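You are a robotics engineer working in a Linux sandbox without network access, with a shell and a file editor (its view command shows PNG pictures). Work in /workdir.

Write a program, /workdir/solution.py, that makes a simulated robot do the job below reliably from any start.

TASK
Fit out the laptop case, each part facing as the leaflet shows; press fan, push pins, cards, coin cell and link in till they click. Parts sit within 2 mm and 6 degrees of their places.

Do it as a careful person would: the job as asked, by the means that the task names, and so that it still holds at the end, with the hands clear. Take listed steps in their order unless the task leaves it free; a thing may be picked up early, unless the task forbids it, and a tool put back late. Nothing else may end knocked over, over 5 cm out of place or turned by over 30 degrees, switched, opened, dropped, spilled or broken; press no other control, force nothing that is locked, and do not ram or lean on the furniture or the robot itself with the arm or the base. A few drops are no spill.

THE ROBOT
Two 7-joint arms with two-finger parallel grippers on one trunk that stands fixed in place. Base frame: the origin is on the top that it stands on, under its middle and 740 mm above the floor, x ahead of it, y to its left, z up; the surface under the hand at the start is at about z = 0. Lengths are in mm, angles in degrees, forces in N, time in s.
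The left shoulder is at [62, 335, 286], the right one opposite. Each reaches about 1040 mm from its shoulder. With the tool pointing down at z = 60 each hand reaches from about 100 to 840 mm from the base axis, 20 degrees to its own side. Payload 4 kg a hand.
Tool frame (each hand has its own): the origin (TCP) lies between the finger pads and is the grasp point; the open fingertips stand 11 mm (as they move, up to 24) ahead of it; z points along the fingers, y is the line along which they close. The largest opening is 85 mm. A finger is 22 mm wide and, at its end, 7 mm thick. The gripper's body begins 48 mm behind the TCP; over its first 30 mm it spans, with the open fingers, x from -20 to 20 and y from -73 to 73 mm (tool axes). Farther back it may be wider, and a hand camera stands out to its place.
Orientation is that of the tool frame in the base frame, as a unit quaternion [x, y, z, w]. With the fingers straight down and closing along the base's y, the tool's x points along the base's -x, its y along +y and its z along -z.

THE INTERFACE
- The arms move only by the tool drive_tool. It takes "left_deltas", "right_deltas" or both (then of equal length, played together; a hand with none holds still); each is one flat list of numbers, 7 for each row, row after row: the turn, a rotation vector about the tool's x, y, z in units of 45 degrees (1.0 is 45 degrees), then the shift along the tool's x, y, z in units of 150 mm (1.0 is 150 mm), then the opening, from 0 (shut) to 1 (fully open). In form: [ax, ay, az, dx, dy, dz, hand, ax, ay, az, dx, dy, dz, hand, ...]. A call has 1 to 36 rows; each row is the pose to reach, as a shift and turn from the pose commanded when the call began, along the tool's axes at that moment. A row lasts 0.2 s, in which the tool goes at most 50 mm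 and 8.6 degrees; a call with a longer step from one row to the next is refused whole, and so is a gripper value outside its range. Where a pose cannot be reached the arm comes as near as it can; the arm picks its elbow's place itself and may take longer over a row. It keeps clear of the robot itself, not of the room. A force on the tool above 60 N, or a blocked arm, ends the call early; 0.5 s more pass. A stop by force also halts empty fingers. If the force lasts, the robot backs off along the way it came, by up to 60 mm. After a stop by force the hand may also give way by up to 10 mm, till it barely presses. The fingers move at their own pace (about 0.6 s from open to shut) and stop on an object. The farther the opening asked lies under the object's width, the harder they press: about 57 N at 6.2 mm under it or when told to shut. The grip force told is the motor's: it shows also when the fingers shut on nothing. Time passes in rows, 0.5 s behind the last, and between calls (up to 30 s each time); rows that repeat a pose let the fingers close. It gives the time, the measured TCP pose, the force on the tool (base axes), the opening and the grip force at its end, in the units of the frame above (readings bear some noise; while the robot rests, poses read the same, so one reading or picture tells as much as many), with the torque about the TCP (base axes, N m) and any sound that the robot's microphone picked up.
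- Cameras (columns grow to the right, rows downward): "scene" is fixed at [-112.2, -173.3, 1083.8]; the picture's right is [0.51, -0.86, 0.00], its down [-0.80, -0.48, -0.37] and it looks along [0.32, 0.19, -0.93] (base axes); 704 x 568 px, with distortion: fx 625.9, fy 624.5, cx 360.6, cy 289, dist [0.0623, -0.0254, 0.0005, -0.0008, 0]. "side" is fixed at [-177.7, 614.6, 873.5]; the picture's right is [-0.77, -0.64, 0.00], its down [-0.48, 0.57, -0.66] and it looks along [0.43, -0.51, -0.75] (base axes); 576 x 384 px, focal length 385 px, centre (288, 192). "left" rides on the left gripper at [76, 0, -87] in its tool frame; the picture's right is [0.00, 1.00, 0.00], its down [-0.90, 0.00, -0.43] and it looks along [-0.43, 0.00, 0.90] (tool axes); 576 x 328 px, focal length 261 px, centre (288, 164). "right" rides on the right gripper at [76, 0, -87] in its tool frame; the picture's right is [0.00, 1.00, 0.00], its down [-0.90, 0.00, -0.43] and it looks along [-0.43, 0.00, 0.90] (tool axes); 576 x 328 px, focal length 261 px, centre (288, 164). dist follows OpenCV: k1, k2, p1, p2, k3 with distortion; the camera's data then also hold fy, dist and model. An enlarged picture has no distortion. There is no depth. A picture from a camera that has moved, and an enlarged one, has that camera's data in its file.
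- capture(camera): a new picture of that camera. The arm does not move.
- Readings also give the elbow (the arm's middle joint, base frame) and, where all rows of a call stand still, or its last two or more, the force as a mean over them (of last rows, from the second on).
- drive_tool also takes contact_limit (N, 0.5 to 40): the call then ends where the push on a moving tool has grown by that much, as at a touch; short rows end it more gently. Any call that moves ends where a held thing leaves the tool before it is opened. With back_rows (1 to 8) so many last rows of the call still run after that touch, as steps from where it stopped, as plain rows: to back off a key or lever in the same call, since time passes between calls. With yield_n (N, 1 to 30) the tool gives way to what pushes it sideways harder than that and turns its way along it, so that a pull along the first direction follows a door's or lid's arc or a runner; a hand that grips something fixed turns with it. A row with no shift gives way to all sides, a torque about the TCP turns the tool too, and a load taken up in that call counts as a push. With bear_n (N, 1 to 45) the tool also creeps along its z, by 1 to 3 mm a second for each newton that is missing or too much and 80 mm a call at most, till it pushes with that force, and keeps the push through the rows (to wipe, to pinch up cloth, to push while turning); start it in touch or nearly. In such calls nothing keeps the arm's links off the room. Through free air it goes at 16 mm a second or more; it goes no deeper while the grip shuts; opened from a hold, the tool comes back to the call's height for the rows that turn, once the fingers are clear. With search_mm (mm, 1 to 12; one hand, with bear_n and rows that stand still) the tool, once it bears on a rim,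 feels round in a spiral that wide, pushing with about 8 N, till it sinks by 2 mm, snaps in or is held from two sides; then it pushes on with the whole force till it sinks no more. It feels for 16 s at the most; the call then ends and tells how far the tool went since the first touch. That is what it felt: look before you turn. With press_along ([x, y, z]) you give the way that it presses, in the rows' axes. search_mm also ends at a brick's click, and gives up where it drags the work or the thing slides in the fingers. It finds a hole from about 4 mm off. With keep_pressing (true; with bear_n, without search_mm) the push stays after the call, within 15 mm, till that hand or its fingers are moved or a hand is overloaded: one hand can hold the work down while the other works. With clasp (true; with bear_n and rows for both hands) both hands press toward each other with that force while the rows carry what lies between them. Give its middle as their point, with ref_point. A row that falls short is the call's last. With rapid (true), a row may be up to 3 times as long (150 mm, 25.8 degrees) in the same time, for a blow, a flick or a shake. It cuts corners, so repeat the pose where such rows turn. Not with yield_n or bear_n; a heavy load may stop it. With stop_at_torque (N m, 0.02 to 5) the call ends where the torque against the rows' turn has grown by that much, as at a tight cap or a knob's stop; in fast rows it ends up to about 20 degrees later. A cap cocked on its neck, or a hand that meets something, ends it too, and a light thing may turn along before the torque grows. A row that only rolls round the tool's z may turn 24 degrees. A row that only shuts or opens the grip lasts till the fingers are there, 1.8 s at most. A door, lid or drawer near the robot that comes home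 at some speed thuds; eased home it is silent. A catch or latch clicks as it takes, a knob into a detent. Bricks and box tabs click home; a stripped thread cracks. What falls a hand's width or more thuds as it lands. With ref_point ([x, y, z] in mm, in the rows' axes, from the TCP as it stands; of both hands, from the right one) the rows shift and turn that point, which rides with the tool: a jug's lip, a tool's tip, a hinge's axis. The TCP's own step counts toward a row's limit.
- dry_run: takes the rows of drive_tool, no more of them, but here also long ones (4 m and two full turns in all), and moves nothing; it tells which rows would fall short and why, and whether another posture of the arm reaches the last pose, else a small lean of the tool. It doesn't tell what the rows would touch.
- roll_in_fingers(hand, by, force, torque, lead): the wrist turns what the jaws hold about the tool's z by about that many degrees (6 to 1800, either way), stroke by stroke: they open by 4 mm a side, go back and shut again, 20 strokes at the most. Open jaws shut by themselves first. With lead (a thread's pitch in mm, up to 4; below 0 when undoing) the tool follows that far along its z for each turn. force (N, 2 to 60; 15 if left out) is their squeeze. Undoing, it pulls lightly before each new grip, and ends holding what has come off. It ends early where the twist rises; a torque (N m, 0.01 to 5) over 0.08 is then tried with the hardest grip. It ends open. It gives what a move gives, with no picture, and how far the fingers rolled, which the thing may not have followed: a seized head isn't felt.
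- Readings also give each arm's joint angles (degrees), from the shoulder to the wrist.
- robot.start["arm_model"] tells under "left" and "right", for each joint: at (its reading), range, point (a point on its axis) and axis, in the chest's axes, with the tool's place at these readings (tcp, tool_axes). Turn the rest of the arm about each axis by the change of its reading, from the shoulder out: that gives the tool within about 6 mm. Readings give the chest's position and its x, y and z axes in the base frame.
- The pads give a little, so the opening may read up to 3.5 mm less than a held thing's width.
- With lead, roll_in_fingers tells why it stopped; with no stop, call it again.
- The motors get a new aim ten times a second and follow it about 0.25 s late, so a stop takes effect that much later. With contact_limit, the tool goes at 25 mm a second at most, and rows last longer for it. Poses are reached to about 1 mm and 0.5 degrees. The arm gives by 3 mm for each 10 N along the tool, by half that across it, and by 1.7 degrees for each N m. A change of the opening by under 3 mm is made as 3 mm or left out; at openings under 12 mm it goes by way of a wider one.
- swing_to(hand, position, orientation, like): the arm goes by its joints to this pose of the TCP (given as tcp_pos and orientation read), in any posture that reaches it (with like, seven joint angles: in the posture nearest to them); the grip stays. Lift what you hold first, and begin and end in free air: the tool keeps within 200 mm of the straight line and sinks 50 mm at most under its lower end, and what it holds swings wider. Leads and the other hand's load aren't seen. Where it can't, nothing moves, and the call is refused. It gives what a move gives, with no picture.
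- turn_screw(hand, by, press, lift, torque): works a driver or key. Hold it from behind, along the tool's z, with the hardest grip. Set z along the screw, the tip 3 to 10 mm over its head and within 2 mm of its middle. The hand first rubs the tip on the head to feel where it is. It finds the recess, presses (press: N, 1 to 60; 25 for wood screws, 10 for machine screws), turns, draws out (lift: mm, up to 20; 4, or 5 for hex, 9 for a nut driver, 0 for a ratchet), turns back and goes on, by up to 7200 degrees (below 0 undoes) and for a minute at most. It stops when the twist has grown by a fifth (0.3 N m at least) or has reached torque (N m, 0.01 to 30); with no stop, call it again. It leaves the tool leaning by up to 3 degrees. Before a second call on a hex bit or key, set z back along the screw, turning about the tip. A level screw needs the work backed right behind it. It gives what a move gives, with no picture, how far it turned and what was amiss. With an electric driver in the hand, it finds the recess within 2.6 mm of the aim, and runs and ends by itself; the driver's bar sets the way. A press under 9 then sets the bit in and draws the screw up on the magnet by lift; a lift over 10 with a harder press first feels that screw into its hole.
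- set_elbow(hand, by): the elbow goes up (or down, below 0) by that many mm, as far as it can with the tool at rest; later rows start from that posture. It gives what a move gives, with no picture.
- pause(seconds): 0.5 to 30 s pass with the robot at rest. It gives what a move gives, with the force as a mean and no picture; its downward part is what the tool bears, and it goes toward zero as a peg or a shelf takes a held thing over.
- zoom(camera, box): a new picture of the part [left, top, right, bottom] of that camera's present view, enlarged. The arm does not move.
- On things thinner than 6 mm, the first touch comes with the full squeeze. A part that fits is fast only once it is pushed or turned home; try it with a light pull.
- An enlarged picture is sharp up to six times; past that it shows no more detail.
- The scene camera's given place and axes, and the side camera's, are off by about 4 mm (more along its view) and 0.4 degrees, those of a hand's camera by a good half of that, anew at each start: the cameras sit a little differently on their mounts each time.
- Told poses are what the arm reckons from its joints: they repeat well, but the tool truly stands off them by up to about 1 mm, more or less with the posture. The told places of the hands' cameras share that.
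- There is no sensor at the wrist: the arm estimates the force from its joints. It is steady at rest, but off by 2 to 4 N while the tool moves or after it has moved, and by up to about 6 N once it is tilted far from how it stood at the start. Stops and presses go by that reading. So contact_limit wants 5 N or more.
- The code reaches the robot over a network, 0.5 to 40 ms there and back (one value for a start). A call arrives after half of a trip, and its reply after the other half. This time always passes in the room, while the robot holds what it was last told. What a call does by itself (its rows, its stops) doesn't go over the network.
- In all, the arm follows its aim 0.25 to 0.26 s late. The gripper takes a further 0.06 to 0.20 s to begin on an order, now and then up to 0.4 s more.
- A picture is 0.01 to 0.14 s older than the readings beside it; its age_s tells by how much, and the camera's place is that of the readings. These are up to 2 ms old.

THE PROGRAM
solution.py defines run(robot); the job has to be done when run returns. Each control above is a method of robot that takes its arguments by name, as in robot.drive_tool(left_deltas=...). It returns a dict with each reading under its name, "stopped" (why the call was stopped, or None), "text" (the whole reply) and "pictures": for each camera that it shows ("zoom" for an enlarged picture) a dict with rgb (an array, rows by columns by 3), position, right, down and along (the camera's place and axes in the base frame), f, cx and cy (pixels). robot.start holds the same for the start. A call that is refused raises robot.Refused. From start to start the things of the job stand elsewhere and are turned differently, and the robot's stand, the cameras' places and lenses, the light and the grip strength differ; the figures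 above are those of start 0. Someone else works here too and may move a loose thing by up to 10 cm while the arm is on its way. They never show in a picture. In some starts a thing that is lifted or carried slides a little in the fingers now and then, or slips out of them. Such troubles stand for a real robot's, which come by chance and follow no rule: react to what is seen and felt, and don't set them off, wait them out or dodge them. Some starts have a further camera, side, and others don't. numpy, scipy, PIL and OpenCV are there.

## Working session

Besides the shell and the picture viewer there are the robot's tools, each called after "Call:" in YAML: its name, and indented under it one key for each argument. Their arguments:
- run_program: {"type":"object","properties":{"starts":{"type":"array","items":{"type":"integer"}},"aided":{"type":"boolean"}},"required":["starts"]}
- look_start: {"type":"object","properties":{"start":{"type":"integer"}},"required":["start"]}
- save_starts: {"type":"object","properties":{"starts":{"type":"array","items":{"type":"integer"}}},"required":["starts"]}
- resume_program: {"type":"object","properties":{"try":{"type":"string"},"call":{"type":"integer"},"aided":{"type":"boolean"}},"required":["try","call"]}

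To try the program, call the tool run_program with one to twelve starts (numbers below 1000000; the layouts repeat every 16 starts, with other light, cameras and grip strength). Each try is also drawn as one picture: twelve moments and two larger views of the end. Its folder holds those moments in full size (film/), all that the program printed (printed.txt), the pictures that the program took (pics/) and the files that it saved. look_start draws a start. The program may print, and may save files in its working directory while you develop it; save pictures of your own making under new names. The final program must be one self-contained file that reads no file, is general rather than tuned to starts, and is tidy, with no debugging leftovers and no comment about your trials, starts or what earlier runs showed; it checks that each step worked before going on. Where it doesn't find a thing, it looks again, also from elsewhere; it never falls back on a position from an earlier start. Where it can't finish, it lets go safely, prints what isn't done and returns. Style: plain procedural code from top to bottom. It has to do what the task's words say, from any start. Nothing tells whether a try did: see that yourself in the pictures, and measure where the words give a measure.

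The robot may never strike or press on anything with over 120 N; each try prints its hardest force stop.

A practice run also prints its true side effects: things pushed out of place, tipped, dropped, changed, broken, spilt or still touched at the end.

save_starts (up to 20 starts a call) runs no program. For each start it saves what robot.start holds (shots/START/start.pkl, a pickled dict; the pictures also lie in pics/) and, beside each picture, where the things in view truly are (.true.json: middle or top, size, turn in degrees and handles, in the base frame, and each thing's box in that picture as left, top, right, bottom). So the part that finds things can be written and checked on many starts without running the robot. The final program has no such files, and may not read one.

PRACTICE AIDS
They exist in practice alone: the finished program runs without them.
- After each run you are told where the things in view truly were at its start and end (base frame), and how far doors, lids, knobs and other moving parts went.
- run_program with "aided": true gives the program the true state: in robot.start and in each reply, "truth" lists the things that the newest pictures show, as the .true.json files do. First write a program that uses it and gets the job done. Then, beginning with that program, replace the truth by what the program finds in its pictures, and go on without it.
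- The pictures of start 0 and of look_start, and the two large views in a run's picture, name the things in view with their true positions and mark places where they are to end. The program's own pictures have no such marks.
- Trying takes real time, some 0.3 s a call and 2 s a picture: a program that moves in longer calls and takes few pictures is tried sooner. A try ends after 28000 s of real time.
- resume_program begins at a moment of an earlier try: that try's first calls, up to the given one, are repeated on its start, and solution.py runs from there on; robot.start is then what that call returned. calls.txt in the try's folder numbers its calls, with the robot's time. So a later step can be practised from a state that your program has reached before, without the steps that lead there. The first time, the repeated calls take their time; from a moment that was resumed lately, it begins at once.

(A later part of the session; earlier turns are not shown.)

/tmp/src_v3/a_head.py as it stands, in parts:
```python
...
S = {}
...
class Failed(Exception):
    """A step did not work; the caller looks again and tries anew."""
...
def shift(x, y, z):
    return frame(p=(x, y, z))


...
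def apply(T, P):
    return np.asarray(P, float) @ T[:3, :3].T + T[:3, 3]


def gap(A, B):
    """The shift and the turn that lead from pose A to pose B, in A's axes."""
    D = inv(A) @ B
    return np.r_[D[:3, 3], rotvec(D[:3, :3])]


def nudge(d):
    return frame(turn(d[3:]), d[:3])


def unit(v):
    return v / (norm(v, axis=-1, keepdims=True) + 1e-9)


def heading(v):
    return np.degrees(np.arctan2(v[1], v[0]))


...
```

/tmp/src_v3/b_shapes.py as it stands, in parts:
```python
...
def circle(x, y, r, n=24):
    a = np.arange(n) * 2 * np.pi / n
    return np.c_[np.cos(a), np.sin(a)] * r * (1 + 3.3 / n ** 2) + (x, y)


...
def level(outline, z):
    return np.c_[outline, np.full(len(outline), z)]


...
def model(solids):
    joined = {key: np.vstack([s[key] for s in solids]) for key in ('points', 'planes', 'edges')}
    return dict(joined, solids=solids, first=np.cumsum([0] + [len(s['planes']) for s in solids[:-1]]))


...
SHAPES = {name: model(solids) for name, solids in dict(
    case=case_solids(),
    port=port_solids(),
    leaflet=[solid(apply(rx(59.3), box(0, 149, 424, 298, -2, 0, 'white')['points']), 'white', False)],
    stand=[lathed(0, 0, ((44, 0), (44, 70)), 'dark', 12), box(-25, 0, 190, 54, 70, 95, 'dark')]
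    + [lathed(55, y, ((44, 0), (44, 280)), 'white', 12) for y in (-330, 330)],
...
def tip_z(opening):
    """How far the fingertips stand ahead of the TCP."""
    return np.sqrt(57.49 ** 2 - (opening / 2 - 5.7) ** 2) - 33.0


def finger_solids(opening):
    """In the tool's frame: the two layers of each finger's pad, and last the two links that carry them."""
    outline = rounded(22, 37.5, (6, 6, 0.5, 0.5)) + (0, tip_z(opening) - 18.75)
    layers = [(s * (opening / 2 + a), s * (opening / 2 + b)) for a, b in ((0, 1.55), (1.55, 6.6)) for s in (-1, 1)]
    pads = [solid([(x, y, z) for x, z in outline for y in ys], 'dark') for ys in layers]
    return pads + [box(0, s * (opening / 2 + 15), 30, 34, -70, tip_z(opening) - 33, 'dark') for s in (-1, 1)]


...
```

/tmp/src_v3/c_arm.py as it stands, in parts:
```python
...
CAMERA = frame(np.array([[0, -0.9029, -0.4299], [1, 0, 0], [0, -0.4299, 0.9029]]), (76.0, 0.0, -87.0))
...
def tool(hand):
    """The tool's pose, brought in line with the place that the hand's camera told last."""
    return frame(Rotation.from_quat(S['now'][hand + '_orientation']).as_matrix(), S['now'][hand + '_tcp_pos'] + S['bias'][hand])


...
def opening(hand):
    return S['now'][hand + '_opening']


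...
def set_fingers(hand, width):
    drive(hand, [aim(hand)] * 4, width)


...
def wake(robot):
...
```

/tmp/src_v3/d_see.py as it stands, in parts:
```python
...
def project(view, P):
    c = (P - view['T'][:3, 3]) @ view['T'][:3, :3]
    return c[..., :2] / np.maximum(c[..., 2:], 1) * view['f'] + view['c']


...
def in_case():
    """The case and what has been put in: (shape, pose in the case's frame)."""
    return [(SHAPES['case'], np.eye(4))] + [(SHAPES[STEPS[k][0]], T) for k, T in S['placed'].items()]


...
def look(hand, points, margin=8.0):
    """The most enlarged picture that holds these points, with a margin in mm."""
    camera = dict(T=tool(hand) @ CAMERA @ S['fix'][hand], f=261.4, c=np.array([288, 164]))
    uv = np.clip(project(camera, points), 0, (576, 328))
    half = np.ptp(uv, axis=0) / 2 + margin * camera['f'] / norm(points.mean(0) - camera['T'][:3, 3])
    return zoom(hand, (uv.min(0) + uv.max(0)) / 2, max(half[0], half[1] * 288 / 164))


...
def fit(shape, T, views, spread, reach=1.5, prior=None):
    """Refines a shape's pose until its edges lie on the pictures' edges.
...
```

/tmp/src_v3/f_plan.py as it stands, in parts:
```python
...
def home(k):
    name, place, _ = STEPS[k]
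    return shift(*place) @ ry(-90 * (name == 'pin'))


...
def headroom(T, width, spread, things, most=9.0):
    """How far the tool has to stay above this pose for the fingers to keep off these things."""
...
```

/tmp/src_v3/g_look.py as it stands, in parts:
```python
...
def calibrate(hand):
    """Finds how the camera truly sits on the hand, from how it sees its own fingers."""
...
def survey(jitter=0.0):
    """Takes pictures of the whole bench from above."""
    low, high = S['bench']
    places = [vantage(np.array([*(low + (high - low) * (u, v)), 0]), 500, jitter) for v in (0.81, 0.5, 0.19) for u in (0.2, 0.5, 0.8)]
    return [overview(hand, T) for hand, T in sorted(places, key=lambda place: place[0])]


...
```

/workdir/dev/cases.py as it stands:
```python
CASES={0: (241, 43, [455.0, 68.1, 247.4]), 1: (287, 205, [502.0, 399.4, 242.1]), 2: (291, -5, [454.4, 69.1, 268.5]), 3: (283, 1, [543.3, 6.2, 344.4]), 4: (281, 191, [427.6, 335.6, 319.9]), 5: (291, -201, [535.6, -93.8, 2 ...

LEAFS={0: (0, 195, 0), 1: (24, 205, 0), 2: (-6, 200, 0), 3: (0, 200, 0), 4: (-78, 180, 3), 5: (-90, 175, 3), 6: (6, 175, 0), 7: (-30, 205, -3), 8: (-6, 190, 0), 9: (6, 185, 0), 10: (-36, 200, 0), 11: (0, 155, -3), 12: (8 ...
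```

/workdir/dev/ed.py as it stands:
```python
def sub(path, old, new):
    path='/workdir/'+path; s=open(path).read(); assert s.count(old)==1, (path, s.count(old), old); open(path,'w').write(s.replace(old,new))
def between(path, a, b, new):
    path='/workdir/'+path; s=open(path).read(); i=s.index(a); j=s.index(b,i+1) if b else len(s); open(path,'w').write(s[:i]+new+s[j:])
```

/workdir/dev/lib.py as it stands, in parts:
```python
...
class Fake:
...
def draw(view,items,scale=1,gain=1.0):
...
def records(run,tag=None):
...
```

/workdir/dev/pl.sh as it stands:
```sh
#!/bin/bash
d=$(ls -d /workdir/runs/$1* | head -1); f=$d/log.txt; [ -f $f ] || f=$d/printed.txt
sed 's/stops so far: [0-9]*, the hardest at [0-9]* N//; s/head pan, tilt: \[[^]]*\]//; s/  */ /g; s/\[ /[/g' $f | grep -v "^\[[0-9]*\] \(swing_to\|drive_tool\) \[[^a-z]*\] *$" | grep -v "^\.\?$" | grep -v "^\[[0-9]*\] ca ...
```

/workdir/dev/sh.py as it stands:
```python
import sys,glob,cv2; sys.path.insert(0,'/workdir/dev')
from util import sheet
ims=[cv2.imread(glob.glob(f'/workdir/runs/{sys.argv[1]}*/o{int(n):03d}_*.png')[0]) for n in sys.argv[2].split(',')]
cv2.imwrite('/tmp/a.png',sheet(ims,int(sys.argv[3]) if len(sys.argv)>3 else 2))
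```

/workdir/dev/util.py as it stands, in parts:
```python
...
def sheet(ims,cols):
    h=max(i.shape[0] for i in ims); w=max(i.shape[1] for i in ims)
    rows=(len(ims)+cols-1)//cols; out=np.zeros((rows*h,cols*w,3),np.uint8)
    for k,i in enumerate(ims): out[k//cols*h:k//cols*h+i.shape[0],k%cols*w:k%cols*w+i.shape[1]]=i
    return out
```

View /tmp/a.png

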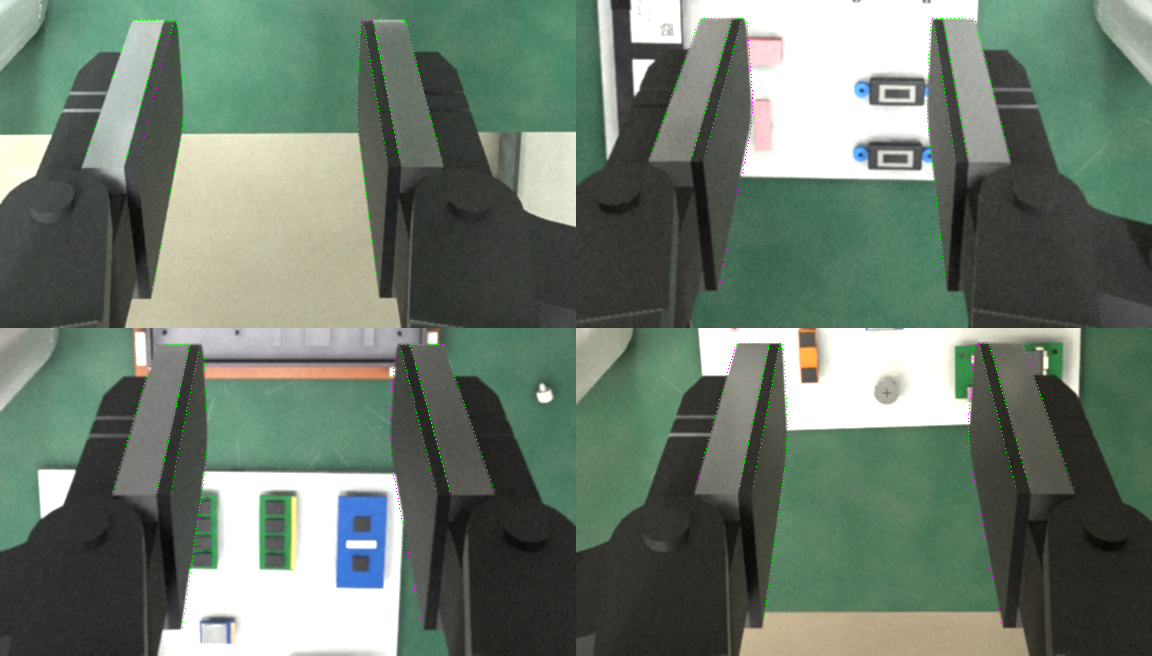

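```bash
cd /workdir; python3 - <<'P'
exec(open('/workdir/dev/ed.py').read())
between('src/g_look.py','def calibrate(hand):','def survey(','''def calibrate(hand):
    """Finds how the camera truly sits on the hand, from how it sees its own fingers."""
    S['fix'][hand], errors, tips = np.eye(4), [], shift(0, 0, 12)
    starts = [shift(0.8 * u, y, 0.6 * u) for u in np.arange(-8, 9, 2) for y in np.arange(-8, 9, 2)]
    for width in (50, 42, 34, 26, 38, 46, 30, 20):
        set_fingers(hand, width)
        pads = model(finger_solids(opening(hand))[:4])
        pads['edges'] = pads['edges'][pads['edges'][:, [2, 5]].max(1) > tip_z(opening(hand)) - 30]
        view = dict(look(hand, apply(tool(hand), pads['points']), 8), blockers=[])
        fits = [fit(pads, view['tool'] @ start, [view], (3, 3, 4, 0.3, 0.3, 0.4), 1.5, view['tool']) for start in starts]
        T, shares = max(fits, key=lambda result: result[1][0])
        if shares[0] > 0.68:
            errors.append(gap(view['tool'] @ tips, T @ tips))
            starts = [inv(view['tool']) @ T]
        if len(errors) == 5:
            break
    if not errors:
        raise Failed(f'the {hand} camera does not show its fingers')
    S['fix'][hand] = inv(CAMERA) @ tips @ inv(nudge(np.median(errors, axis=0))) @ inv(tips) @ CAMERA
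    set_fingers(hand, 85)


''')
P
bash dev/pl.sh 021_start18 170 | sed -n '/====== 7/,/====== 10/p' | head -120
```

```text
[532] ====== 7 sink
[553] locate 60 sink 0.75 [391.6 429.4 11.3] yaw -85 lean 2.0 moved 2 TRUE(390,467,12 yaw -85 tilt 2 z[4, 20])
[562] locate 62 sink 0.79 [392. 429.3 12. ] yaw -85 lean 1.5 moved 0 TRUE(390,467,12 yaw -85 tilt 2 z[4, 20])
[562] PLAN left tilt 2 cost 0.4 (0, 0, True) rise 0.0 spread 8.0 
[567] lower short 0.27 lat [0.41 0.29] F [0.1, 0.3, -0.1] False
[570] picked 10.1 28.3
[576] inhand 63 sink [-0.18 -0.1 -0.17 -0.17 0.3 -0.15] [0.86]
[579] lower short 0.63 lat [0.1 -0.33] F [1.6, 0.2, 0.2] False
[587] CHECK 67 [0.4 0.63 0.89] [0.79 0.79] TRUE(345,95,17 yaw -90 tilt 0 z[11, 24])
[587] ====== 8 pin
[616] locate 69 pin 0.91 [551.4 -469. 6. ] yaw -101 lean 0.9 moved 2 TRUE(553,-472,6 yaw 79 tilt 90 z[0, 11])
[616] PLAN right tilt 8 cost 1.76 square rise 0.0 spread 8.0 
[620] lower short 0.21 lat [-0.16 -0.03] F [0.6, -1.1, 0.0] False
[623] picked 10.9 25.7
[634] inhand 70 pin [-0.47 0.05 0.14 -0.01 -0.85 -0.1 ] [0.78]
[640] EASE short 4.21 [0.17 0.56] [1.9 -1.5 10.5]
[641] inhand 72 pin [-0.09 -0.01 -0.07 0.01 0.09 -0.09] [0.8]
[647] EASE short 4.25 [0.38 0.78] [1.2 -0.6 10.3]
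[648] inhand 74 pin [-0.12 0.05 -0.07 0.01 0.07 -0.08] [0.83]
[654] EASE short 4.85 [-0.25 0.1 ] [1. -0.7 9.1]
[655] inhand 76 pin [0.1 -0.03 0.06 0. -0.14 -0.11] [0.85]
[660] EASE short 4.18 [0.19 -0.16] [2.5 -0.6 8.2]
[661] inhand 78 pin [-0.12 -0.01 -0.04 0.01 0.18 -0.08] [0.79]
[666] EASE short 5.37 [0.96 0.12] [4.4 -0.6 8.5]
[667] inhand 80 pin [0.05 -0. 0.03 0.01 -0.16 -0. ] [0.8]
[673] EASE short 4.69 [0.56 0.19] [4.7 0.4 9.8]
[674] inhand 82 pin [0.05 -0.01 -0.02 -0. -0.29 -0.03] [0.87]
[679] EASE short 4.05 [0.18 -0.28] [2.4 1.5 7.1]
[680] failed: the part did not go into its seat
[694] lower short 0.04 lat [-0.26 -0.56] F [0.9, 0.3, 0.6] False
[702] locate 85 pin 0.8 [106.3 66.7 6.4] yaw 45 lean 0.1 moved 2 TRUE(109,68,6 yaw -45 tilt 90 z[-1, 12])
[702] PLAN right tilt 8 cost 1.6 square rise 0.0 spread 8.0 
[706] lower short 0.08 lat [-0.52 0.17] F [0.6, -0.1, -0.3] False
[709] picked 10.9 28.4
[720] inhand 86 pin [-0.21 -0.02 0.01 0. -1.01 0.04] [0.86]
[726] EASE short 4.1 [0.25 -0.14] [2.2 -0.6 9.8]
[727] inhand 88 pin [-0.1 0.05 -0.05 0. 0.28 -0.02] [0.78]
[733] EASE short 4.44 [0.09 -0.04] [2.4 -0.6 10.4]
[734] inhand 90 pin [-0.14 0.02 -0.11 -0.01 0.07 0. ] [0.76]
[740] EASE short 4.76 [-0.02 0.51] [2. -1.3 9.8]
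[741] inhand 92 pin [0.11 0.02 0.05 0.01 -0.23 -0.08] [0.8]
[747] EASE short 3.92 [0.29 -0.14] [1.7 -3.3 8.8]
[748] inhand 94 pin [-0.04 0.03 -0.05 -0.01 0.01 -0.14] [0.78]
[752] EASE short 5.11 [0.59 0.13] [2.8 -0.7 7.4]
[753] inhand 96 pin [-0.03 -0.06 -0.04 -0. -0.22 -0.07] [0.86]
[759] EASE short 3.68 [0.4 0.29] [3.1 1.6 9. ]
[760] inhand 98 pin [-0.14 -0.03 -0.11 0. 0.13 0.01] [0.87]
[766] EASE short 4.61 [0.38 0.22] [1.7 1. 7.4]
[766] failed: the part did not go into its seat
[781] lower short 0.12 lat [-0.05 -0.49] F [-0.2, 0.1, -0.3] False
[789] locate 101 pin 0.73 [105. 68.1 6.4] yaw 46 lean 0.1 moved 1 TRUE(107,69,6 yaw -45 tilt 90 z[0, 11])
[789] PLAN right tilt 8 cost 1.6 square rise 0.0 spread 8.0 
[793] lower short 0.36 lat [-0.43 -0.05] F [1.1, -0.6, -0.6] False
[796] picked 10.9 29.4
[807] inhand 102 pin [-0.03 0. -0.13 -0.01 -1.03 0.17] [0.82]
[813] EASE short 4.31 [-0.25 -0.32] [2.2 -0.6 11.2]
[814] inhand 104 pin [-0.18 0.05 -0.18 0. -0.13 -0.04] [0.75]
[820] EASE short 4.13 [0.34 0.3 ] [2.1 -0.2 9.4]
[821] inhand 106 pin [-0.05 0.02 -0.06 0.01 0.02 -0.1 ] [0.84]
[827] EASE short 3.84 [-0.17 0.66] [1.4 1.1 8.8]
[828] inhand 108 pin [0.06 -0.06 0.07 0.01 -0.1 0.06] [0.86]
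[834] EASE short 3.49 [0.71 0.25] [1.6 -0.2 8.4]
[836] inhand 110 pin [-0.04 0.06 -0.03 -0. -0.04 0.01] [0.77]
[842] EASE short 4.23 [0.66 -0.3 ] [3.9 -0.4 9. ]
[843] inhand 112 pin [0. -0.07 0. 0.01 -0.09 0.11] [0.82]
[849] EASE short 4.31 [0.55 0.16] [4.6 0.3 8.6]
[850] inhand 114 pin [-0. -0. -0.03 0. -0.14 -0.07] [0.82]
[855] EASE short 4.17 [-0.1 -0.14] [1.5 1.5 7.6]
[856] failed: the part did not go into its seat
[870] lower short 0.01 lat [0.17 0.59] F [-1.2, 0.9, 0.1] False
[878] locate 117 pin 0.64 [106.6 67.7 6.3] yaw 46 lean 0.8 moved 1 TRUE(109,69,6 yaw -43 tilt 90 z[-1, 12])
[878] PLAN right tilt 8 cost 1.59 square rise 0.0 spread 8.0 
[902] lower short -0.4 lat [-0.07 0.47] F [-0.5, -0.1, 0.0] False
[906] picked 10.9 28.6
[916] inhand 118 pin [0.04 -0.03 0.04 -0. -1.04 -0.12] [0.81]
[922] EASE short 3.96 [-0.01 0.29] [0.6 0.9 10.1]
[924] inhand 120 pin [-0.04 -0.01 -0. -0.01 0.14 0.05] [0.86]
[929] EASE short 4.79 [0.43 0.44] [1.1 0.6 7.6]
[930] inhand 122 pin [0.02 -0.01 0.03 -0. -0.03 -0.03] [0.84]
[936] EASE short 3.98 [-0.31 0.44] [0.6 1. 9. ]
[937] inhand 124 pin [0.01 0.07 0.03 0.01 0.05 -0.09] [0.86]
[942] EASE short 4.71 [-0.05 -0.22] [0.5 0.1 8.3]
[943] inhand 126 pin [0.06 0.02 -0. -0.01 -0.12 -0.15] [0.78]
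[948] EASE short 4.16 [0.33 0.1 ] [2.1 1.3 7.5]
[949] inhand 128 pin [0.05 -0.04 0.02 -0. -0.2 -0.03] [0.91]
[954] EASE short 3.97 [0.28 -0.22] [0.8 1.6 7. ]
[955] inhand 130 pin [0.03 0.04 0. -0.01 -0.24 -0.02] [0.83]
[960] EASE short 3.74 [-0.13 0.18] [1.4 1.4 6.3]
[961] failed: the part did not go into its seat
[975] lower short -0.02 lat [0.22 0.27] F [0.4, 0.5, -0.4] False
[983] locate 133 pin 0.74 [106.3 67.9 6.3] yaw 45 lean 0.2 moved 1 TRUE(109,69,6 yaw -45 tilt 90 z[-1, 13])
[983] PLAN right tilt 8 cost 1.6 square rise 0.0 spread 8.0 
[987] lower short -0.1 lat [0.04 0.41] F [-0.5, -0.5, -1.3] False
[990] picked 10.5 29.3
[1001] inhand 134 pin [0.12 -0.02 -0.12 -0. -0.76 -0.07] [0.83]
[1007] EASE short 4.48 [0.32 0.16] [0.9 0.1 11.6]
[1008] inhand 136 pin [-0.09 -0. -0.08 -0. 0.07 0.01] [0.91]
[1014] EASE short 4.27 [0.15 0.44] [1.7 0.9 9.2]
[1015] inhand 138 pin [-0.01 0.01 -0.02 -0.01 0.02 -0.05] [0.86]
[1021] EASE short 4.27 [0.02 0.15] [1.3 -0.6 10.6]
[1022] inhand 140 pin [0.08 0. 0.01 0.01 -0.35 -0. ] [0.86]
[1028] EASE short 3.64 [0.19 -0.22] [0.7 0.6 8.4]
[1029] inhand 142 pin [-0.06 0.03 -0.02 0. 0.21 -0.04] [0.88]
[1035] EASE short 4.35 [0.73 -0.1 ] [4. 0.3 9.3]
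[1036] inhand 144 pin [-0.01 -0.04 -0.03 -0.01 -0.1 0.02] [0.96]
[1042] EASE short 4.24 [0.67 0.11] [3.2 0.8 9.3]
[1043] inhand 146 pin [-0.03 0.03 -0.02 -0.01 -0.06 -0.01] [0.91]
[1048] EASE short 4.74 [0.11 0.63] [1.5 0.1 7.5]
[1049] failed: the part did not go into its seat
[1064] lower short -0.22 lat [-0.05 -0.27] F [-0.4, 0.6, 0.1] False
[1072] locate 149 pin 0.75 [105.4 67.8 6.5] yaw 46 lean 0.1 moved 0 TRUE(108,69,5 yaw -45 tilt 90 z[-1, 12])
[1072] PLAN right tilt 8 cost 1.6 square rise 0.0 spread 8.0 
[1076] lower short 0.44 lat [0.24 -0.03] F [-1.1, -0.8, 0.2] False
[1079] picked 10.5 28.8
[1090] inhand 150 pin [-0.13 -0. 0.05 0. -0.99 -0.05] [0.93]
[1096] EASE short 4.27 [0.36 0.48] [0.7 -1. 8.1]
[1097] inhand 152 pin [-0.02 -0.01 -0.06 -0.01 -0.19 0.04] [0.87]
[1103] EASE short 4.06 [0.78 -0.12] [2.3 -0.3 8.1]
[1104] inhand 154 pin [-0.08 -0.02 -0.02 -0.01 0.27 0.03] [0.9]
[1110] EASE short 4.0 [-0.16 0.2 ] [-1.1 -0.6 8.8]
```

```bash
cd /workdir; python3 dev/sh.py 021_start18 70,71,66,67 2; cat /tmp/p1.py; ls runs/021_start18/*.pkl; grep -n "STATE" runs/021_start18/log.txt
```

```text
exec(open('/workdir/dev/lib.py').read())
ims=[]
for run in ('019_start0','019_start10','019_start4'):
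    R=records(run,('inhand','case','check'))
    for i,r in enumerate(R):
        if r['tag']=='inhand' and r['name']=='pin':
            v=r['views'][0]; c=R[i+1]; cv=c['views'][0]; T=v['tool']@inv(r['r'])
            res=[]
            for spread in ((5,5,5,.01,10,10),):
                U,sh=fit(SHAPES['pin'],T,[v],spread,.6); 
            C,shc=fit(SHAPES['case'],c['r'],[cv],(5,5,5,.1,.1,.3),.6)
            fw=unit(v['tool'][:3,2]*(1,1,0)); sd=np.cross((0,0,1),fw); B=np.c_[fw,sd,(0,0,1)]
            hs=[apply(c['r'],(-58,y,19)) for y in (84,38)]; k=int(norm(hs[1]-T[:3,3])<norm(hs[0]-T[:3,3])); h=hs[k]; h2=apply(C,(-58,(84,38)[k],19))
            print(run[4:],r['n'],'prior->est',(T[:3,3]-(v['tool']@inv(r['G']))[:3,3])@B,'free-est',(U[:3,3]-T[:3,3])@B,'axis',T[:3,0]@B,U[:3,0]@B,'| hole free-est',(h2-h)@B,'est-S',(h-apply(c['case'],(-58,(84,38)[k],19)))@B, 'tip-hole',(apply(T,(-5.8,0,0))-h)@B)
            im=draw(v,[(SHAPES['pin'],T)],3,1.3)
            for P,col in ((level(circle(0,0,2.8,40),0)+h,(255,255,0)),(level(circle(0,0,2.3,40),-2)+h,(0,255,255))):
                for u,w in (project(v,P)+.5)*3-.5: im[int(round(w)),int(round(u))]=col
            u,w=((project(v,T[:3,3])+.5)*3).astype(int); ims.append(np.ascontiguousarray(im[w-170:w+130,u-110:u+110])); cv2.putText(ims[-1],f"{run[9:]}:{r['n']}",(2,14),0,.5,(255,255,0))
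cv2.imwrite('/tmp/a.png',sheet(ims,6)[...,::-1])
runs/021_start18/log.pkl
runs/021_start18/state_0.pkl
runs/021_start18/state_1.pkl
runs/021_start18/state_10.pkl
runs/021_start18/state_11.pkl
runs/021_start18/state_12.pkl
runs/021_start18/state_2.pkl
runs/021_start18/state_3.pkl
runs/021_start18/state_4.pkl
runs/021_start18/state_5.pkl
runs/021_start18/state_6.pkl
runs/021_start18/state_7.pkl
runs/021_start18/state_8.pkl
runs/021_start18/state_9.pkl
20:[129] STATE 0 call 64
31:[207] STATE 1 call 96
42:[249] STATE 2 call 125
59:[306] STATE 3 call 168
72:[360] STATE 4 call 203
83:[409] STATE 5 call 232
94:[452] STATE 6 call 260
110:[532] STATE 7 call 308
122:[587] STATE 8 call 342
395:[1502] STATE 9 call 1094
668:[2351] STATE 10 call 1816
684:[2449] STATE 11 call 1872
698:[2514] STATE 12 call 1915
```

View /tmp/a.png

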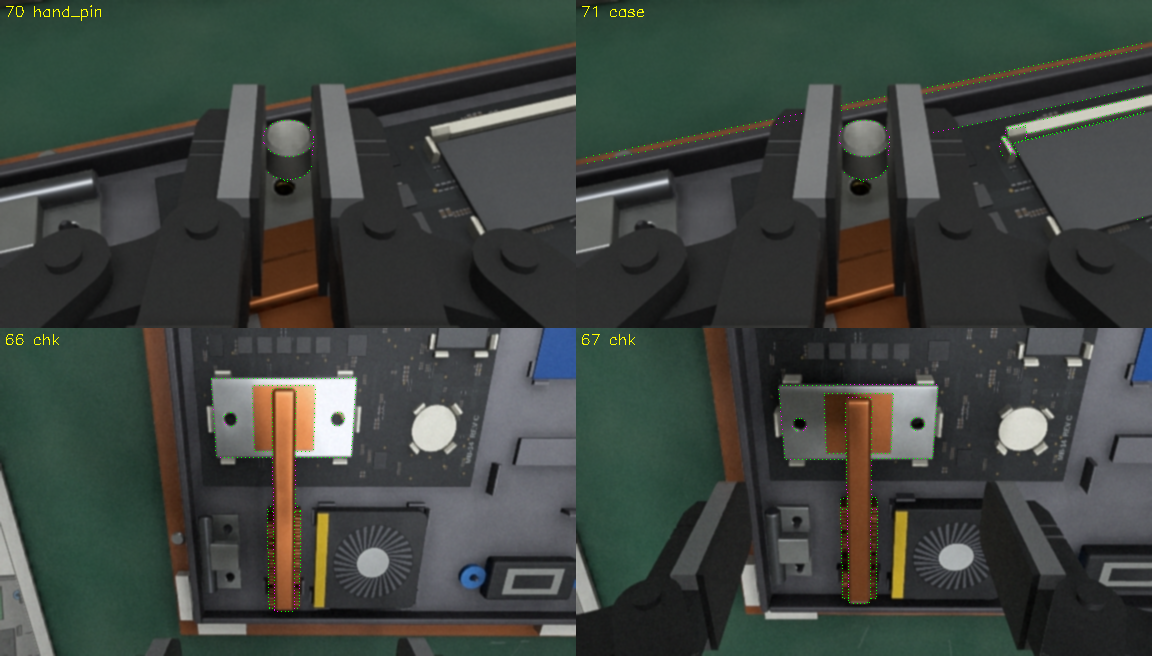

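```bash
cd /workdir; cat > /tmp/p2.py <<'P'
exec(open('/workdir/dev/lib.py').read())
wake(Fake(0))
ims=[]
for run in sys.argv[1:]:
    R=records(run,('inhand','case','check')); last=-99
    for i,r in enumerate(R):
        if r['tag']=='inhand' and r['name']=='pin':
            if r['n']-last<3: last=r['n']; continue
            last=r['n']
            v=r['views'][0]; c=R[i+1]; cv=c['views'][0]; T=v['tool']@inv(r['r'])
            fw=unit(v['tool'][:3,2]*(1,1,0)); sd=np.cross((0,0,1),fw); B=np.c_[fw,sd,(0,0,1)]
            hs=[apply(c['r'],(-58,y,19)) for y in (84,38)]; k=int(norm(hs[1]-T[:3,3])<norm(hs[0]-T[:3,3])); h=hs[k]
            S['placed']={j:home(j) for j in range(8+k)}
            G=r['r']; local=inv(c['r'])@v['tool']; local=shift(*((-58,(84,38)[k],19-5)-apply(local@inv(G),(-5,0,0))))@local
            print(run[4:],r['n'],v['hand'],k,'fw',round(heading(fw)),'pitch',round(np.degrees(np.arcsin(-v['tool'][2,2]))),'axis',T[:3,0]@B,'rise',headroom(local,10,0,in_case()),'| est-S',(h-apply(c['case'],(-58,(84,38)[k],19)))@B, 'pin in tool',inv(G)[:3,3], 'prior',inv(r['G'])[:3,3])
            im=draw(v,[(SHAPES['pin'],T)],4,1.5)
            for P,col in ((level(circle(0,0,2.8,30),0)+h,(255,255,0)),(level(circle(0,0,2.3,30),-2)+h,(0,255,255))):
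                for u,w in (project(v,P)+.5)*4-.5: im[int(round(w)),int(round(u))]=col
            u,w=((project(v,T[:3,3])+.5)*4).astype(int); ims.append(np.ascontiguousarray(im[w-220:w+180,u-120:u+120])); cv2.putText(ims[-1],f"{run[9:]}:{r['n']}",(2,14),0,.5,(255,255,0))
cv2.imwrite('/tmp/a.png',sheet(ims[:1]+ims[6:7]+ims[12:],6)[...,::-1])
P
python3 /tmp/p2.py 021_start18 021_start21 021_start22 021_start23; for r in 21 22 23; do bash dev/pl.sh 021_start$r 170 | sed -n '/====== 8/,/====== 10/p' | grep -v "lower\|locate\|picked" | grep -A1 "=====\|inhand\|press\|CHECK" | grep -v "^--" | awk '/inhand/{n=$3;next}{print n,$0}' | head -40; done
```

```text
start18 70 right 0 fw -15 pitch 15 axis [ 0.11 -0.    0.99] rise 1.7999999999999998 | est-S [ 1.16  0.34 -0.27] pin in tool [-10.43  -0.05  22.42] prior [-9.94 -0.   22.49]
start18 86 right 0 fw -15 pitch 15 axis [0.11 0.   0.99] rise 2.4 | est-S [ 1.12  0.22 -0.16] pin in tool [-9.8   0.02 22.13] prior [-9.59  0.   22.11]
start18 102 right 0 fw -15 pitch 15 axis [0.11 0.01 0.99] rise 2.6999999999999997 | est-S [ 1.11  0.6  -0.17] pin in tool [-9.47 -0.   22.51] prior [-9.46 -0.   22.38]
start18 118 right 0 fw -15 pitch 15 axis [ 0.11 -0.    0.99] rise 2.1 | est-S [ 1.05  0.54 -0.07] pin in tool [-10.21   0.03  21.77] prior [-10.25   0.    21.82]
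start18 134 right 0 fw -15 pitch 15 axis [ 0.11 -0.    0.99] rise 2.1 | est-S [ 1.07  0.65 -0.17] pin in tool [-10.07   0.02  22.33] prior [-10.21   0.    22.22]
start18 150 right 0 fw -15 pitch 15 axis [0.11 0.   0.99] rise 2.1 | est-S [ 0.84  0.35 -0.14] pin in tool [-10.1   0.   22.7] prior [-9.96  0.   22.73]
start18 166 right 0 fw -15 pitch 15 axis [0.11 0.   0.99] rise 2.1 | est-S [ 1.01  0.64 -0.17] pin in tool [-10.14   0.    22.06] prior [-10.13  -0.    22.05]
start18 182 right 0 fw -15 pitch 15 axis [0.11 0.   0.99] rise 2.1 | est-S [1.05 0.74 0.01] pin in tool [-10.26  -0.01  22.07] prior [-10.12   0.    22.  ]
start18 198 right 0 fw -15 pitch 15 axis [0.11 0.   0.99] rise 2.1 | est-S [ 0.81  0.53 -0.14] pin in tool [-9.95  0.01 22.31] prior [-10.13   0.    22.14]
start18 214 right 0 fw -15 pitch 15 axis [0.12 0.   0.99] rise 2.4 | est-S [ 0.83  0.62 -0.06] pin in tool [-9.88  0.02 21.95] prior [-9.75 -0.   21.86]
start18 230 right 1 fw -15 pitch 16 axis [ 0.12 -0.    0.99] rise 2.4 | est-S [ 0.96  0.44 -0.53] pin in tool [-9.58 -0.   22.67] prior [-9.63 -0.   22.55]
start18 246 right 1 fw -15 pitch 15 axis [ 0.12 -0.    0.99] rise 2.1 | est-S [ 1.11  1.   -0.28] pin in tool [-10.01  -0.01  22.31] prior [-9.92  0.   22.17]
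start18 262 right 1 fw -15 pitch 15 axis [ 0.12 -0.    0.99] rise 2.4 | est-S [ 0.7   1.07 -0.5 ] pin in tool [-9.73  0.05 22.02] prior [-9.67 -0.   21.8 ]
start18 278 right 1 fw -15 pitch 15 axis [ 0.12 -0.    0.99] rise 2.1 | est-S [ 0.62  0.77 -0.34] pin in tool [-10.19  -0.01  22.27] prior [-10.     0.    22.26]
start18 294 right 1 fw -15 pitch 16 axis [ 0.12 -0.    0.99] rise 2.6999999999999997 | est-S [ 0.57  0.83 -0.49] pin in tool [-9.74 -0.01 21.71] prior [-9.87  0.   21.72]
start18 310 right 1 fw -15 pitch 15 axis [0.12 0.   0.99] rise 2.4 | est-S [ 0.58  1.13 -0.41] pin in tool [-9.94 -0.17 21.96] prior [-9.89  0.   21.96]
start18 326 right 1 fw -15 pitch 15 axis [ 0.12 -0.    0.99] rise 2.1 | est-S [ 0.56  1.31 -0.34] pin in tool [-10.13  -0.05  22.5 ] prior [-10.24  -0.    22.47]
start18 342 right 1 fw -15 pitch 15 axis [ 0.11 -0.01  0.99] rise 2.1 | est-S [ 0.71  1.48 -0.31] pin in tool [-10.    -0.1   22.28] prior [-9.49  0.   22.34]
start18 358 right 1 fw -15 pitch 15 axis [ 0.12 -0.    0.99] rise 1.7999999999999998 | est-S [ 0.57  1.07 -0.41] pin in tool [-10.25  -0.08  22.34] prior [-9.87  0.   22.27]
start18 374 right 1 fw -15 pitch 15 axis [0.12 0.   0.99] rise 1.7999999999999998 | est-S [ 0.63  0.89 -0.41] pin in tool [-10.48   0.03  22.45] prior [-10.28  -0.    22.33]
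start21 69 right 0 fw -90 pitch 15 axis [0.11 0.   0.99] rise 3.0 | est-S [-2.21 -0.59  0.  ] pin in tool [-10.18  -0.15  22.43] prior [-9.62 -0.   22.46]
start21 78 right 1 fw 90 pitch 15 axis [ 0.01 -0.    1.  ] rise 2.4 | est-S [1.02 1.38 0.03] pin in tool [-10.78  -0.16  22.43] prior [-9.28  0.   22.49]
start22 69 right 0 fw 0 pitch 15 axis [ 0.11 -0.    0.99] rise 2.1 | est-S [ 0.36 -0.48 -0.19] pin in tool [-9.99  0.   22.2 ] prior [-9.77 -0.   22.41]
start22 78 left 1 fw 90 pitch 15 axis [0.12 0.   0.99] rise 3.5999999999999996 | est-S [-2.23 -1.24 -0.17] pin in tool [-9.72  0.04 22.34] prior [-9.4  -0.   22.42]
start22 94 right 1 fw 0 pitch 15 axis [ 0.11 -0.    0.99] rise 1.5 | est-S [ 0.02 -0.52 -0.11] pin in tool [-10.51  -0.01  22.5 ] prior [-10.28  -0.    22.38]
start22 110 right 1 fw 0 pitch 15 axis [0.11 0.01 0.99] rise 2.1 | est-S [ 0.12 -0.24 -0.23] pin in tool [-9.83  0.01 22.81] prior [-9.73  0.   22.66]
start22 126 right 1 fw 0 pitch 15 axis [0.12 0.   0.99] rise 1.7999999999999998 | est-S [-0.02 -0.31 -0.36] pin in tool [-10.56  -0.03  22.19] prior [-10.1    0.    22.13]
start22 142 right 1 fw 0 pitch 15 axis [ 0.12 -0.    0.99] rise 2.4 | est-S [ 0.03 -0.47 -0.46] pin in tool [-9.83  0.   22.56] prior [-10.16   0.    22.58]
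start22 158 right 1 fw 0 pitch 15 axis [ 0.11 -0.    0.99] rise 3.0 | est-S [ 0.02 -0.07 -0.14] pin in tool [-9.17  0.01 22.08] prior [-9.04 -0.   22.11]
start22 178 right 1 fw 0 pitch 15 axis [ 0.11 -0.    0.99] rise 2.6999999999999997 | est-S [ 0.02 -0.44 -0.2 ] pin in tool [-9.52 -0.02 21.95] prior [-9.42 -0.   21.97]
start22 194 right 1 fw 0 pitch 15 axis [ 0.12 -0.    0.99] rise 1.7999999999999998 | est-S [-0.05 -0.56 -0.28] pin in tool [-10.28  -0.03  22.26] prior [-9.8  -0.   22.08]
start22 210 right 1 fw 0 pitch 15 axis [0.11 0.01 0.99] rise 2.6999999999999997 | est-S [-0.32 -0.33 -0.21] pin in tool [-9.72  0.07 21.97] prior [-9.72 -0.   21.97]
start22 226 right 1 fw 0 pitch 15 axis [0.11 0.   0.99] rise 2.1 | est-S [-0.38 -0.4  -0.21] pin in tool [-10.     0.02  22.11] prior [-9.73 -0.   22.13]
start22 307 right 1 fw 0 pitch 16 axis [ 0.13 -0.    0.99] rise 2.4 | est-S [ 0.21 -0.29  0.58] pin in tool [-9.68  0.04 22.33] prior [-9.41 -0.   22.39]
start22 323 right 1 fw 0 pitch 16 axis [ 0.13 -0.    0.99] rise 2.4 | est-S [-0.05 -0.88 -0.12] pin in tool [-10.1   -0.02  21.78] prior [-10.07   0.    21.88]
start22 339 right 1 fw 0 pitch 16 axis [ 0.13 -0.    0.99] rise 2.4 | est-S [ 0.01 -1.21  0.05] pin in tool [-9.84 -0.05 22.06] prior [-9.64  0.   22.12]
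start22 359 right 1 fw 0 pitch 16 axis [ 0.13 -0.    0.99] rise 2.4 | est-S [-0.31 -1.12 -0.33] pin in tool [-9.85  0.01 22.22] prior [-9.88 -0.   22.22]
start23 302 left 0 fw 90 pitch 15 axis [ 0.12 -0.    0.99] rise 3.9 | est-S [-2.11  0.43 -0.6 ] pin in tool [-9.27 -0.09 22.41] prior [-9.64 -0.   22.22]
start23 309 right 1 fw 0 pitch 15 axis [ 0.11 -0.    0.99] rise 2.4 | est-S [-1.7  -1.11 -0.36] pin in tool [-9.72 -0.05 22.07] prior [-9.57  0.   22.21]
start23 325 right 1 fw 0 pitch 15 axis [ 0.11 -0.    0.99] rise 2.4 | est-S [-1.67 -1.05 -0.13] pin in tool [-9.69 -0.07 21.99] prior [-10.02  -0.    21.99]
 [622] ====== 8 pin
 [636] PLAN right tilt 8 cost 1.65 square rise 0.0 spread 8.0 
71 [662] EASE short 0.52 [-0.09 0.36] [-1.3 0.7 1.6]
71 [675] CHECK 75 [0.57 1.56 3.61] [0.85 0.65] TRUE(368,-142,22 yaw 94 tilt 0 z[15, 29])
71 [686] drive_tool [366.59 -141.92 47.81] [-1.3, -2.4, 13.8] heard: snap
71 [692] press right True [-2 -1 5]@[-0.1 0.2 1. ] [-3 -2 10]@[0. 0.2 0.8] [-1 -2 14]@[-0.6 -0.3 -0.2]SNAP
71 [692] ====== 9 pin
71 [707] PLAN right tilt 8 cost 1.6 square rise 0.0 spread 8.0 
82 [738] EASE short -0.07 [-0.27 -0.38] [1.2 1.1 0.8]
82 [762] CHECK 86 [0.4 1.93 0.33] [0.95 0.88] TRUE(323,-141,22 yaw -77 tilt 0 z[15, 29])
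82 [770] drive_tool [322.08 -141.57 48.57] [-0.5, -0.2, 4.4] heard: snap
82 [776] press right True
82 [776] ====== 10 memory
82 [1407] ====== 8 pin
82 [1424] CHECK 152 [0.2 0.79 1.77] [0.96 0.83] TRUE(368,-142,21 yaw 90 tilt 0 z[14, 28])
82 [1430] refused right [-33. -2.2 15.9 101.6 0.7 80.6 -11.3] -> [-90. -16. 0. 92. 0. 104. 0.] [253. -556. 346.] [60. -520. 456.] other [-9.2 -15.7 0.7 91.9 0.2 103.9 0.3]
 [662] ====== 8 pin
 [690] PLAN right tilt 8 cost 1.68 square rise 0.0 spread 8.0 
69 [723] EASE short 1.12 [0.33 0.3 ] [-1.9 -3.3 4.2]
69 [742] CHECK 73 [0.03 1.97 0.64] [0.99 0.77] TRUE(368,158,22 yaw 178 tilt 0 z[15, 29])
69 [755] drive_tool [367.54 157.62 48.47] [-2.8, -2.9, 13.8] heard: snap
69 [761] press right True [-2 -1 7]@[0.2 0.4 1. ] [-3 -3 12]@[0.2 0.4 0.8] [-3 -3 14]@[-0.2 0.1 -0.1]SNAP
69 [761] ====== 9 pin
69 [811] PLAN left tilt 8 cost 1.6 square rise 0.0 spread 8.0 
78 [833] EASE short 3.04 [0.11 -0.74] [-2.9 3.8 8.8]
80 [841] EASE short 2.08 [0.39 -0.2 ] [-1.2 2.4 5.8]
82 [848] EASE short 1.93 [-0.32 -0.04] [-1.7 3.4 6.7]
84 [856] EASE short 2.47 [0.37 -0.12] [-2.2 2.1 6.8]
86 [864] EASE short 2.96 [0.49 -0.8 ] [-1.8 1.1 6.4]
88 [871] EASE short 2.32 [0.17 -0.31] [-3.2 4.4 6.7]
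90 [877] EASE short 2.98 [0.52 -0.07] [0.6 2.9 7.3]
94 [941] EASE short 4.63 [0.36 0.03] [-1.9 -5. 7. ]
96 [948] EASE short 5.44 [0.58 0.06] [-2.8 -3.2 7.8]
98 [953] EASE short 4.96 [0.66 0.13] [-1.1 -2.3 4.8]
100 [960] EASE short 4.14 [0.04 0.4 ] [-3.2 -4.9 5.7]
102 [967] EASE short 4.25 [0.35 0.21] [-1.7 -3.8 9. ]
104 [974] EASE short 4.3 [0.19 0.57] [-2.2 -4. 9.6]
106 [983] EASE short 3.78 [0.6 0.35] [-0.9 -3. 9.1]
110 [1032] EASE short 4.4 [0.51 0.08] [-1.2 -3.8 7.4]
112 [1040] EASE short 4.26 [0.39 0.66] [-1.5 -3.9 5.9]
114 [1046] EASE short 4.26 [0.82 0.41] [-1. -2.8 5.5]
116 [1052] EASE short 4.18 [0.42 0.19] [-1.3 -4.9 5.9]
118 [1059] EASE short 3.77 [0.97 0.26] [-2.4 -3.6 6. ]
120 [1065] EASE short 5.08 [0.37 0.35] [-1.8 -4.6 6.7]
122 [1072] EASE short 4.29 [0.75 0.19] [-2.9 -3.7 5.9]
126 [1120] EASE short 4.95 [0.21 0.22] [-2.1 -3. 7.5]
128 [1127] EASE short 5.12 [0.13 -0.05] [-1.7 -3.9 7. ]
130 [1135] EASE short 3.21 [0.62 0.48] [-1.6 -2.8 7.2]
132 [1142] EASE short 3.84 [0.42 0.54] [-2.3 -2.3 6.9]
134 [1150] EASE short 3.82 [0.08 0.58] [-1.4 -2.2 8.1]
136 [1157] EASE short 4.12 [0.31 0.13] [-0.4 -3.8 6.1]
138 [1164] EASE short 4.15 [0.18 -0.33] [-2.7 -4.3 5.8]
142 [1211] EASE short 4.73 [0.55 -0.23] [-3.2 -4.3 7.7]
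144 [1220] EASE short 4.11 [0.59 0.18] [-2.3 -4.1 7.7]
146 [1230] EASE short 4.28 [0.08 0.46] [-2.9 -3.5 10.5]
148 [1239] EASE short 4.37 [0.76 0.4 ] [-3.5 -5.1 9.4]
 [2308] ====== 8 pin
 [2328] PLAN left tilt 8 cost 1.81 square rise 0.0 spread 8.0 
302 [2363] EASE short 1.24 [0.24 0.58] [-0.5 -1.5 5.9]
302 [2379] CHECK 306 [0.01 1.4 1.2 ] [1. 0.87] TRUE(368,157,22 yaw -92 tilt 0 z[15, 29])
302 [2389] drive_tool [368.28 157.77 48.2 ] [-0.8, 0.4, 7.1] heard: snap
302 [2394] press left True [-1 0 7]@[-0.1 0.5 0.4]SNAP
302 [2394] ====== 9 pin
302 [2416] PLAN right tilt 8 cost 1.9 square rise 0.0 spread 8.0 
309 [2444] EASE short 4.88 [0.66 0.05] [2.4 2. 13. ]
311 [2451] EASE short 4.36 [0.79 -0.06] [2.6 0.7 14.7]
313 [2458] EASE short 4.2 [0.56 0.49] [1.7 1.7 12. ]
315 [2464] EASE short 4.92 [0.08 0.35] [0.3 2.1 12. ]
317 [2470] EASE short 4.88 [0.63 0.56] [1.2 0.7 13.1]
319 [2476] EASE short 4.7 [0.76 0.38] [2.1 1.4 12.4]
321 [2484] EASE short 3.98 [0.35 -0.07] [0.5 2.5 12.4]
325 [2530] EASE short 5.01 [0.2 0.49] [1.6 3. 11.4]
327 [2536] EASE short 4.48 [0.46 0.63] [1.3 0.6 12.6]
329 [2542] EASE short 4.42 [0.25 -0.22] [1.1 1.5 9.9]
331 [2547] EASE short 5.08 [0.81 0.34] [1.4 1.7 10.7]
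333 [2553] EASE short 4.16 [0.51 0.15] [0.6 0.4 10.9]
335 [2558] EASE short 5.28 [0.05 0.6 ] [0.1 2. 11.9]
337 [2564] EASE short 4.38 [0.65 0.07] [2.2 1.4 11.5]
337  say('======', k, STEPS[k][0]); dump(k); r = _do_step(k, seated)
337  ~~~~~~~~^^^^^^^^^^^
```

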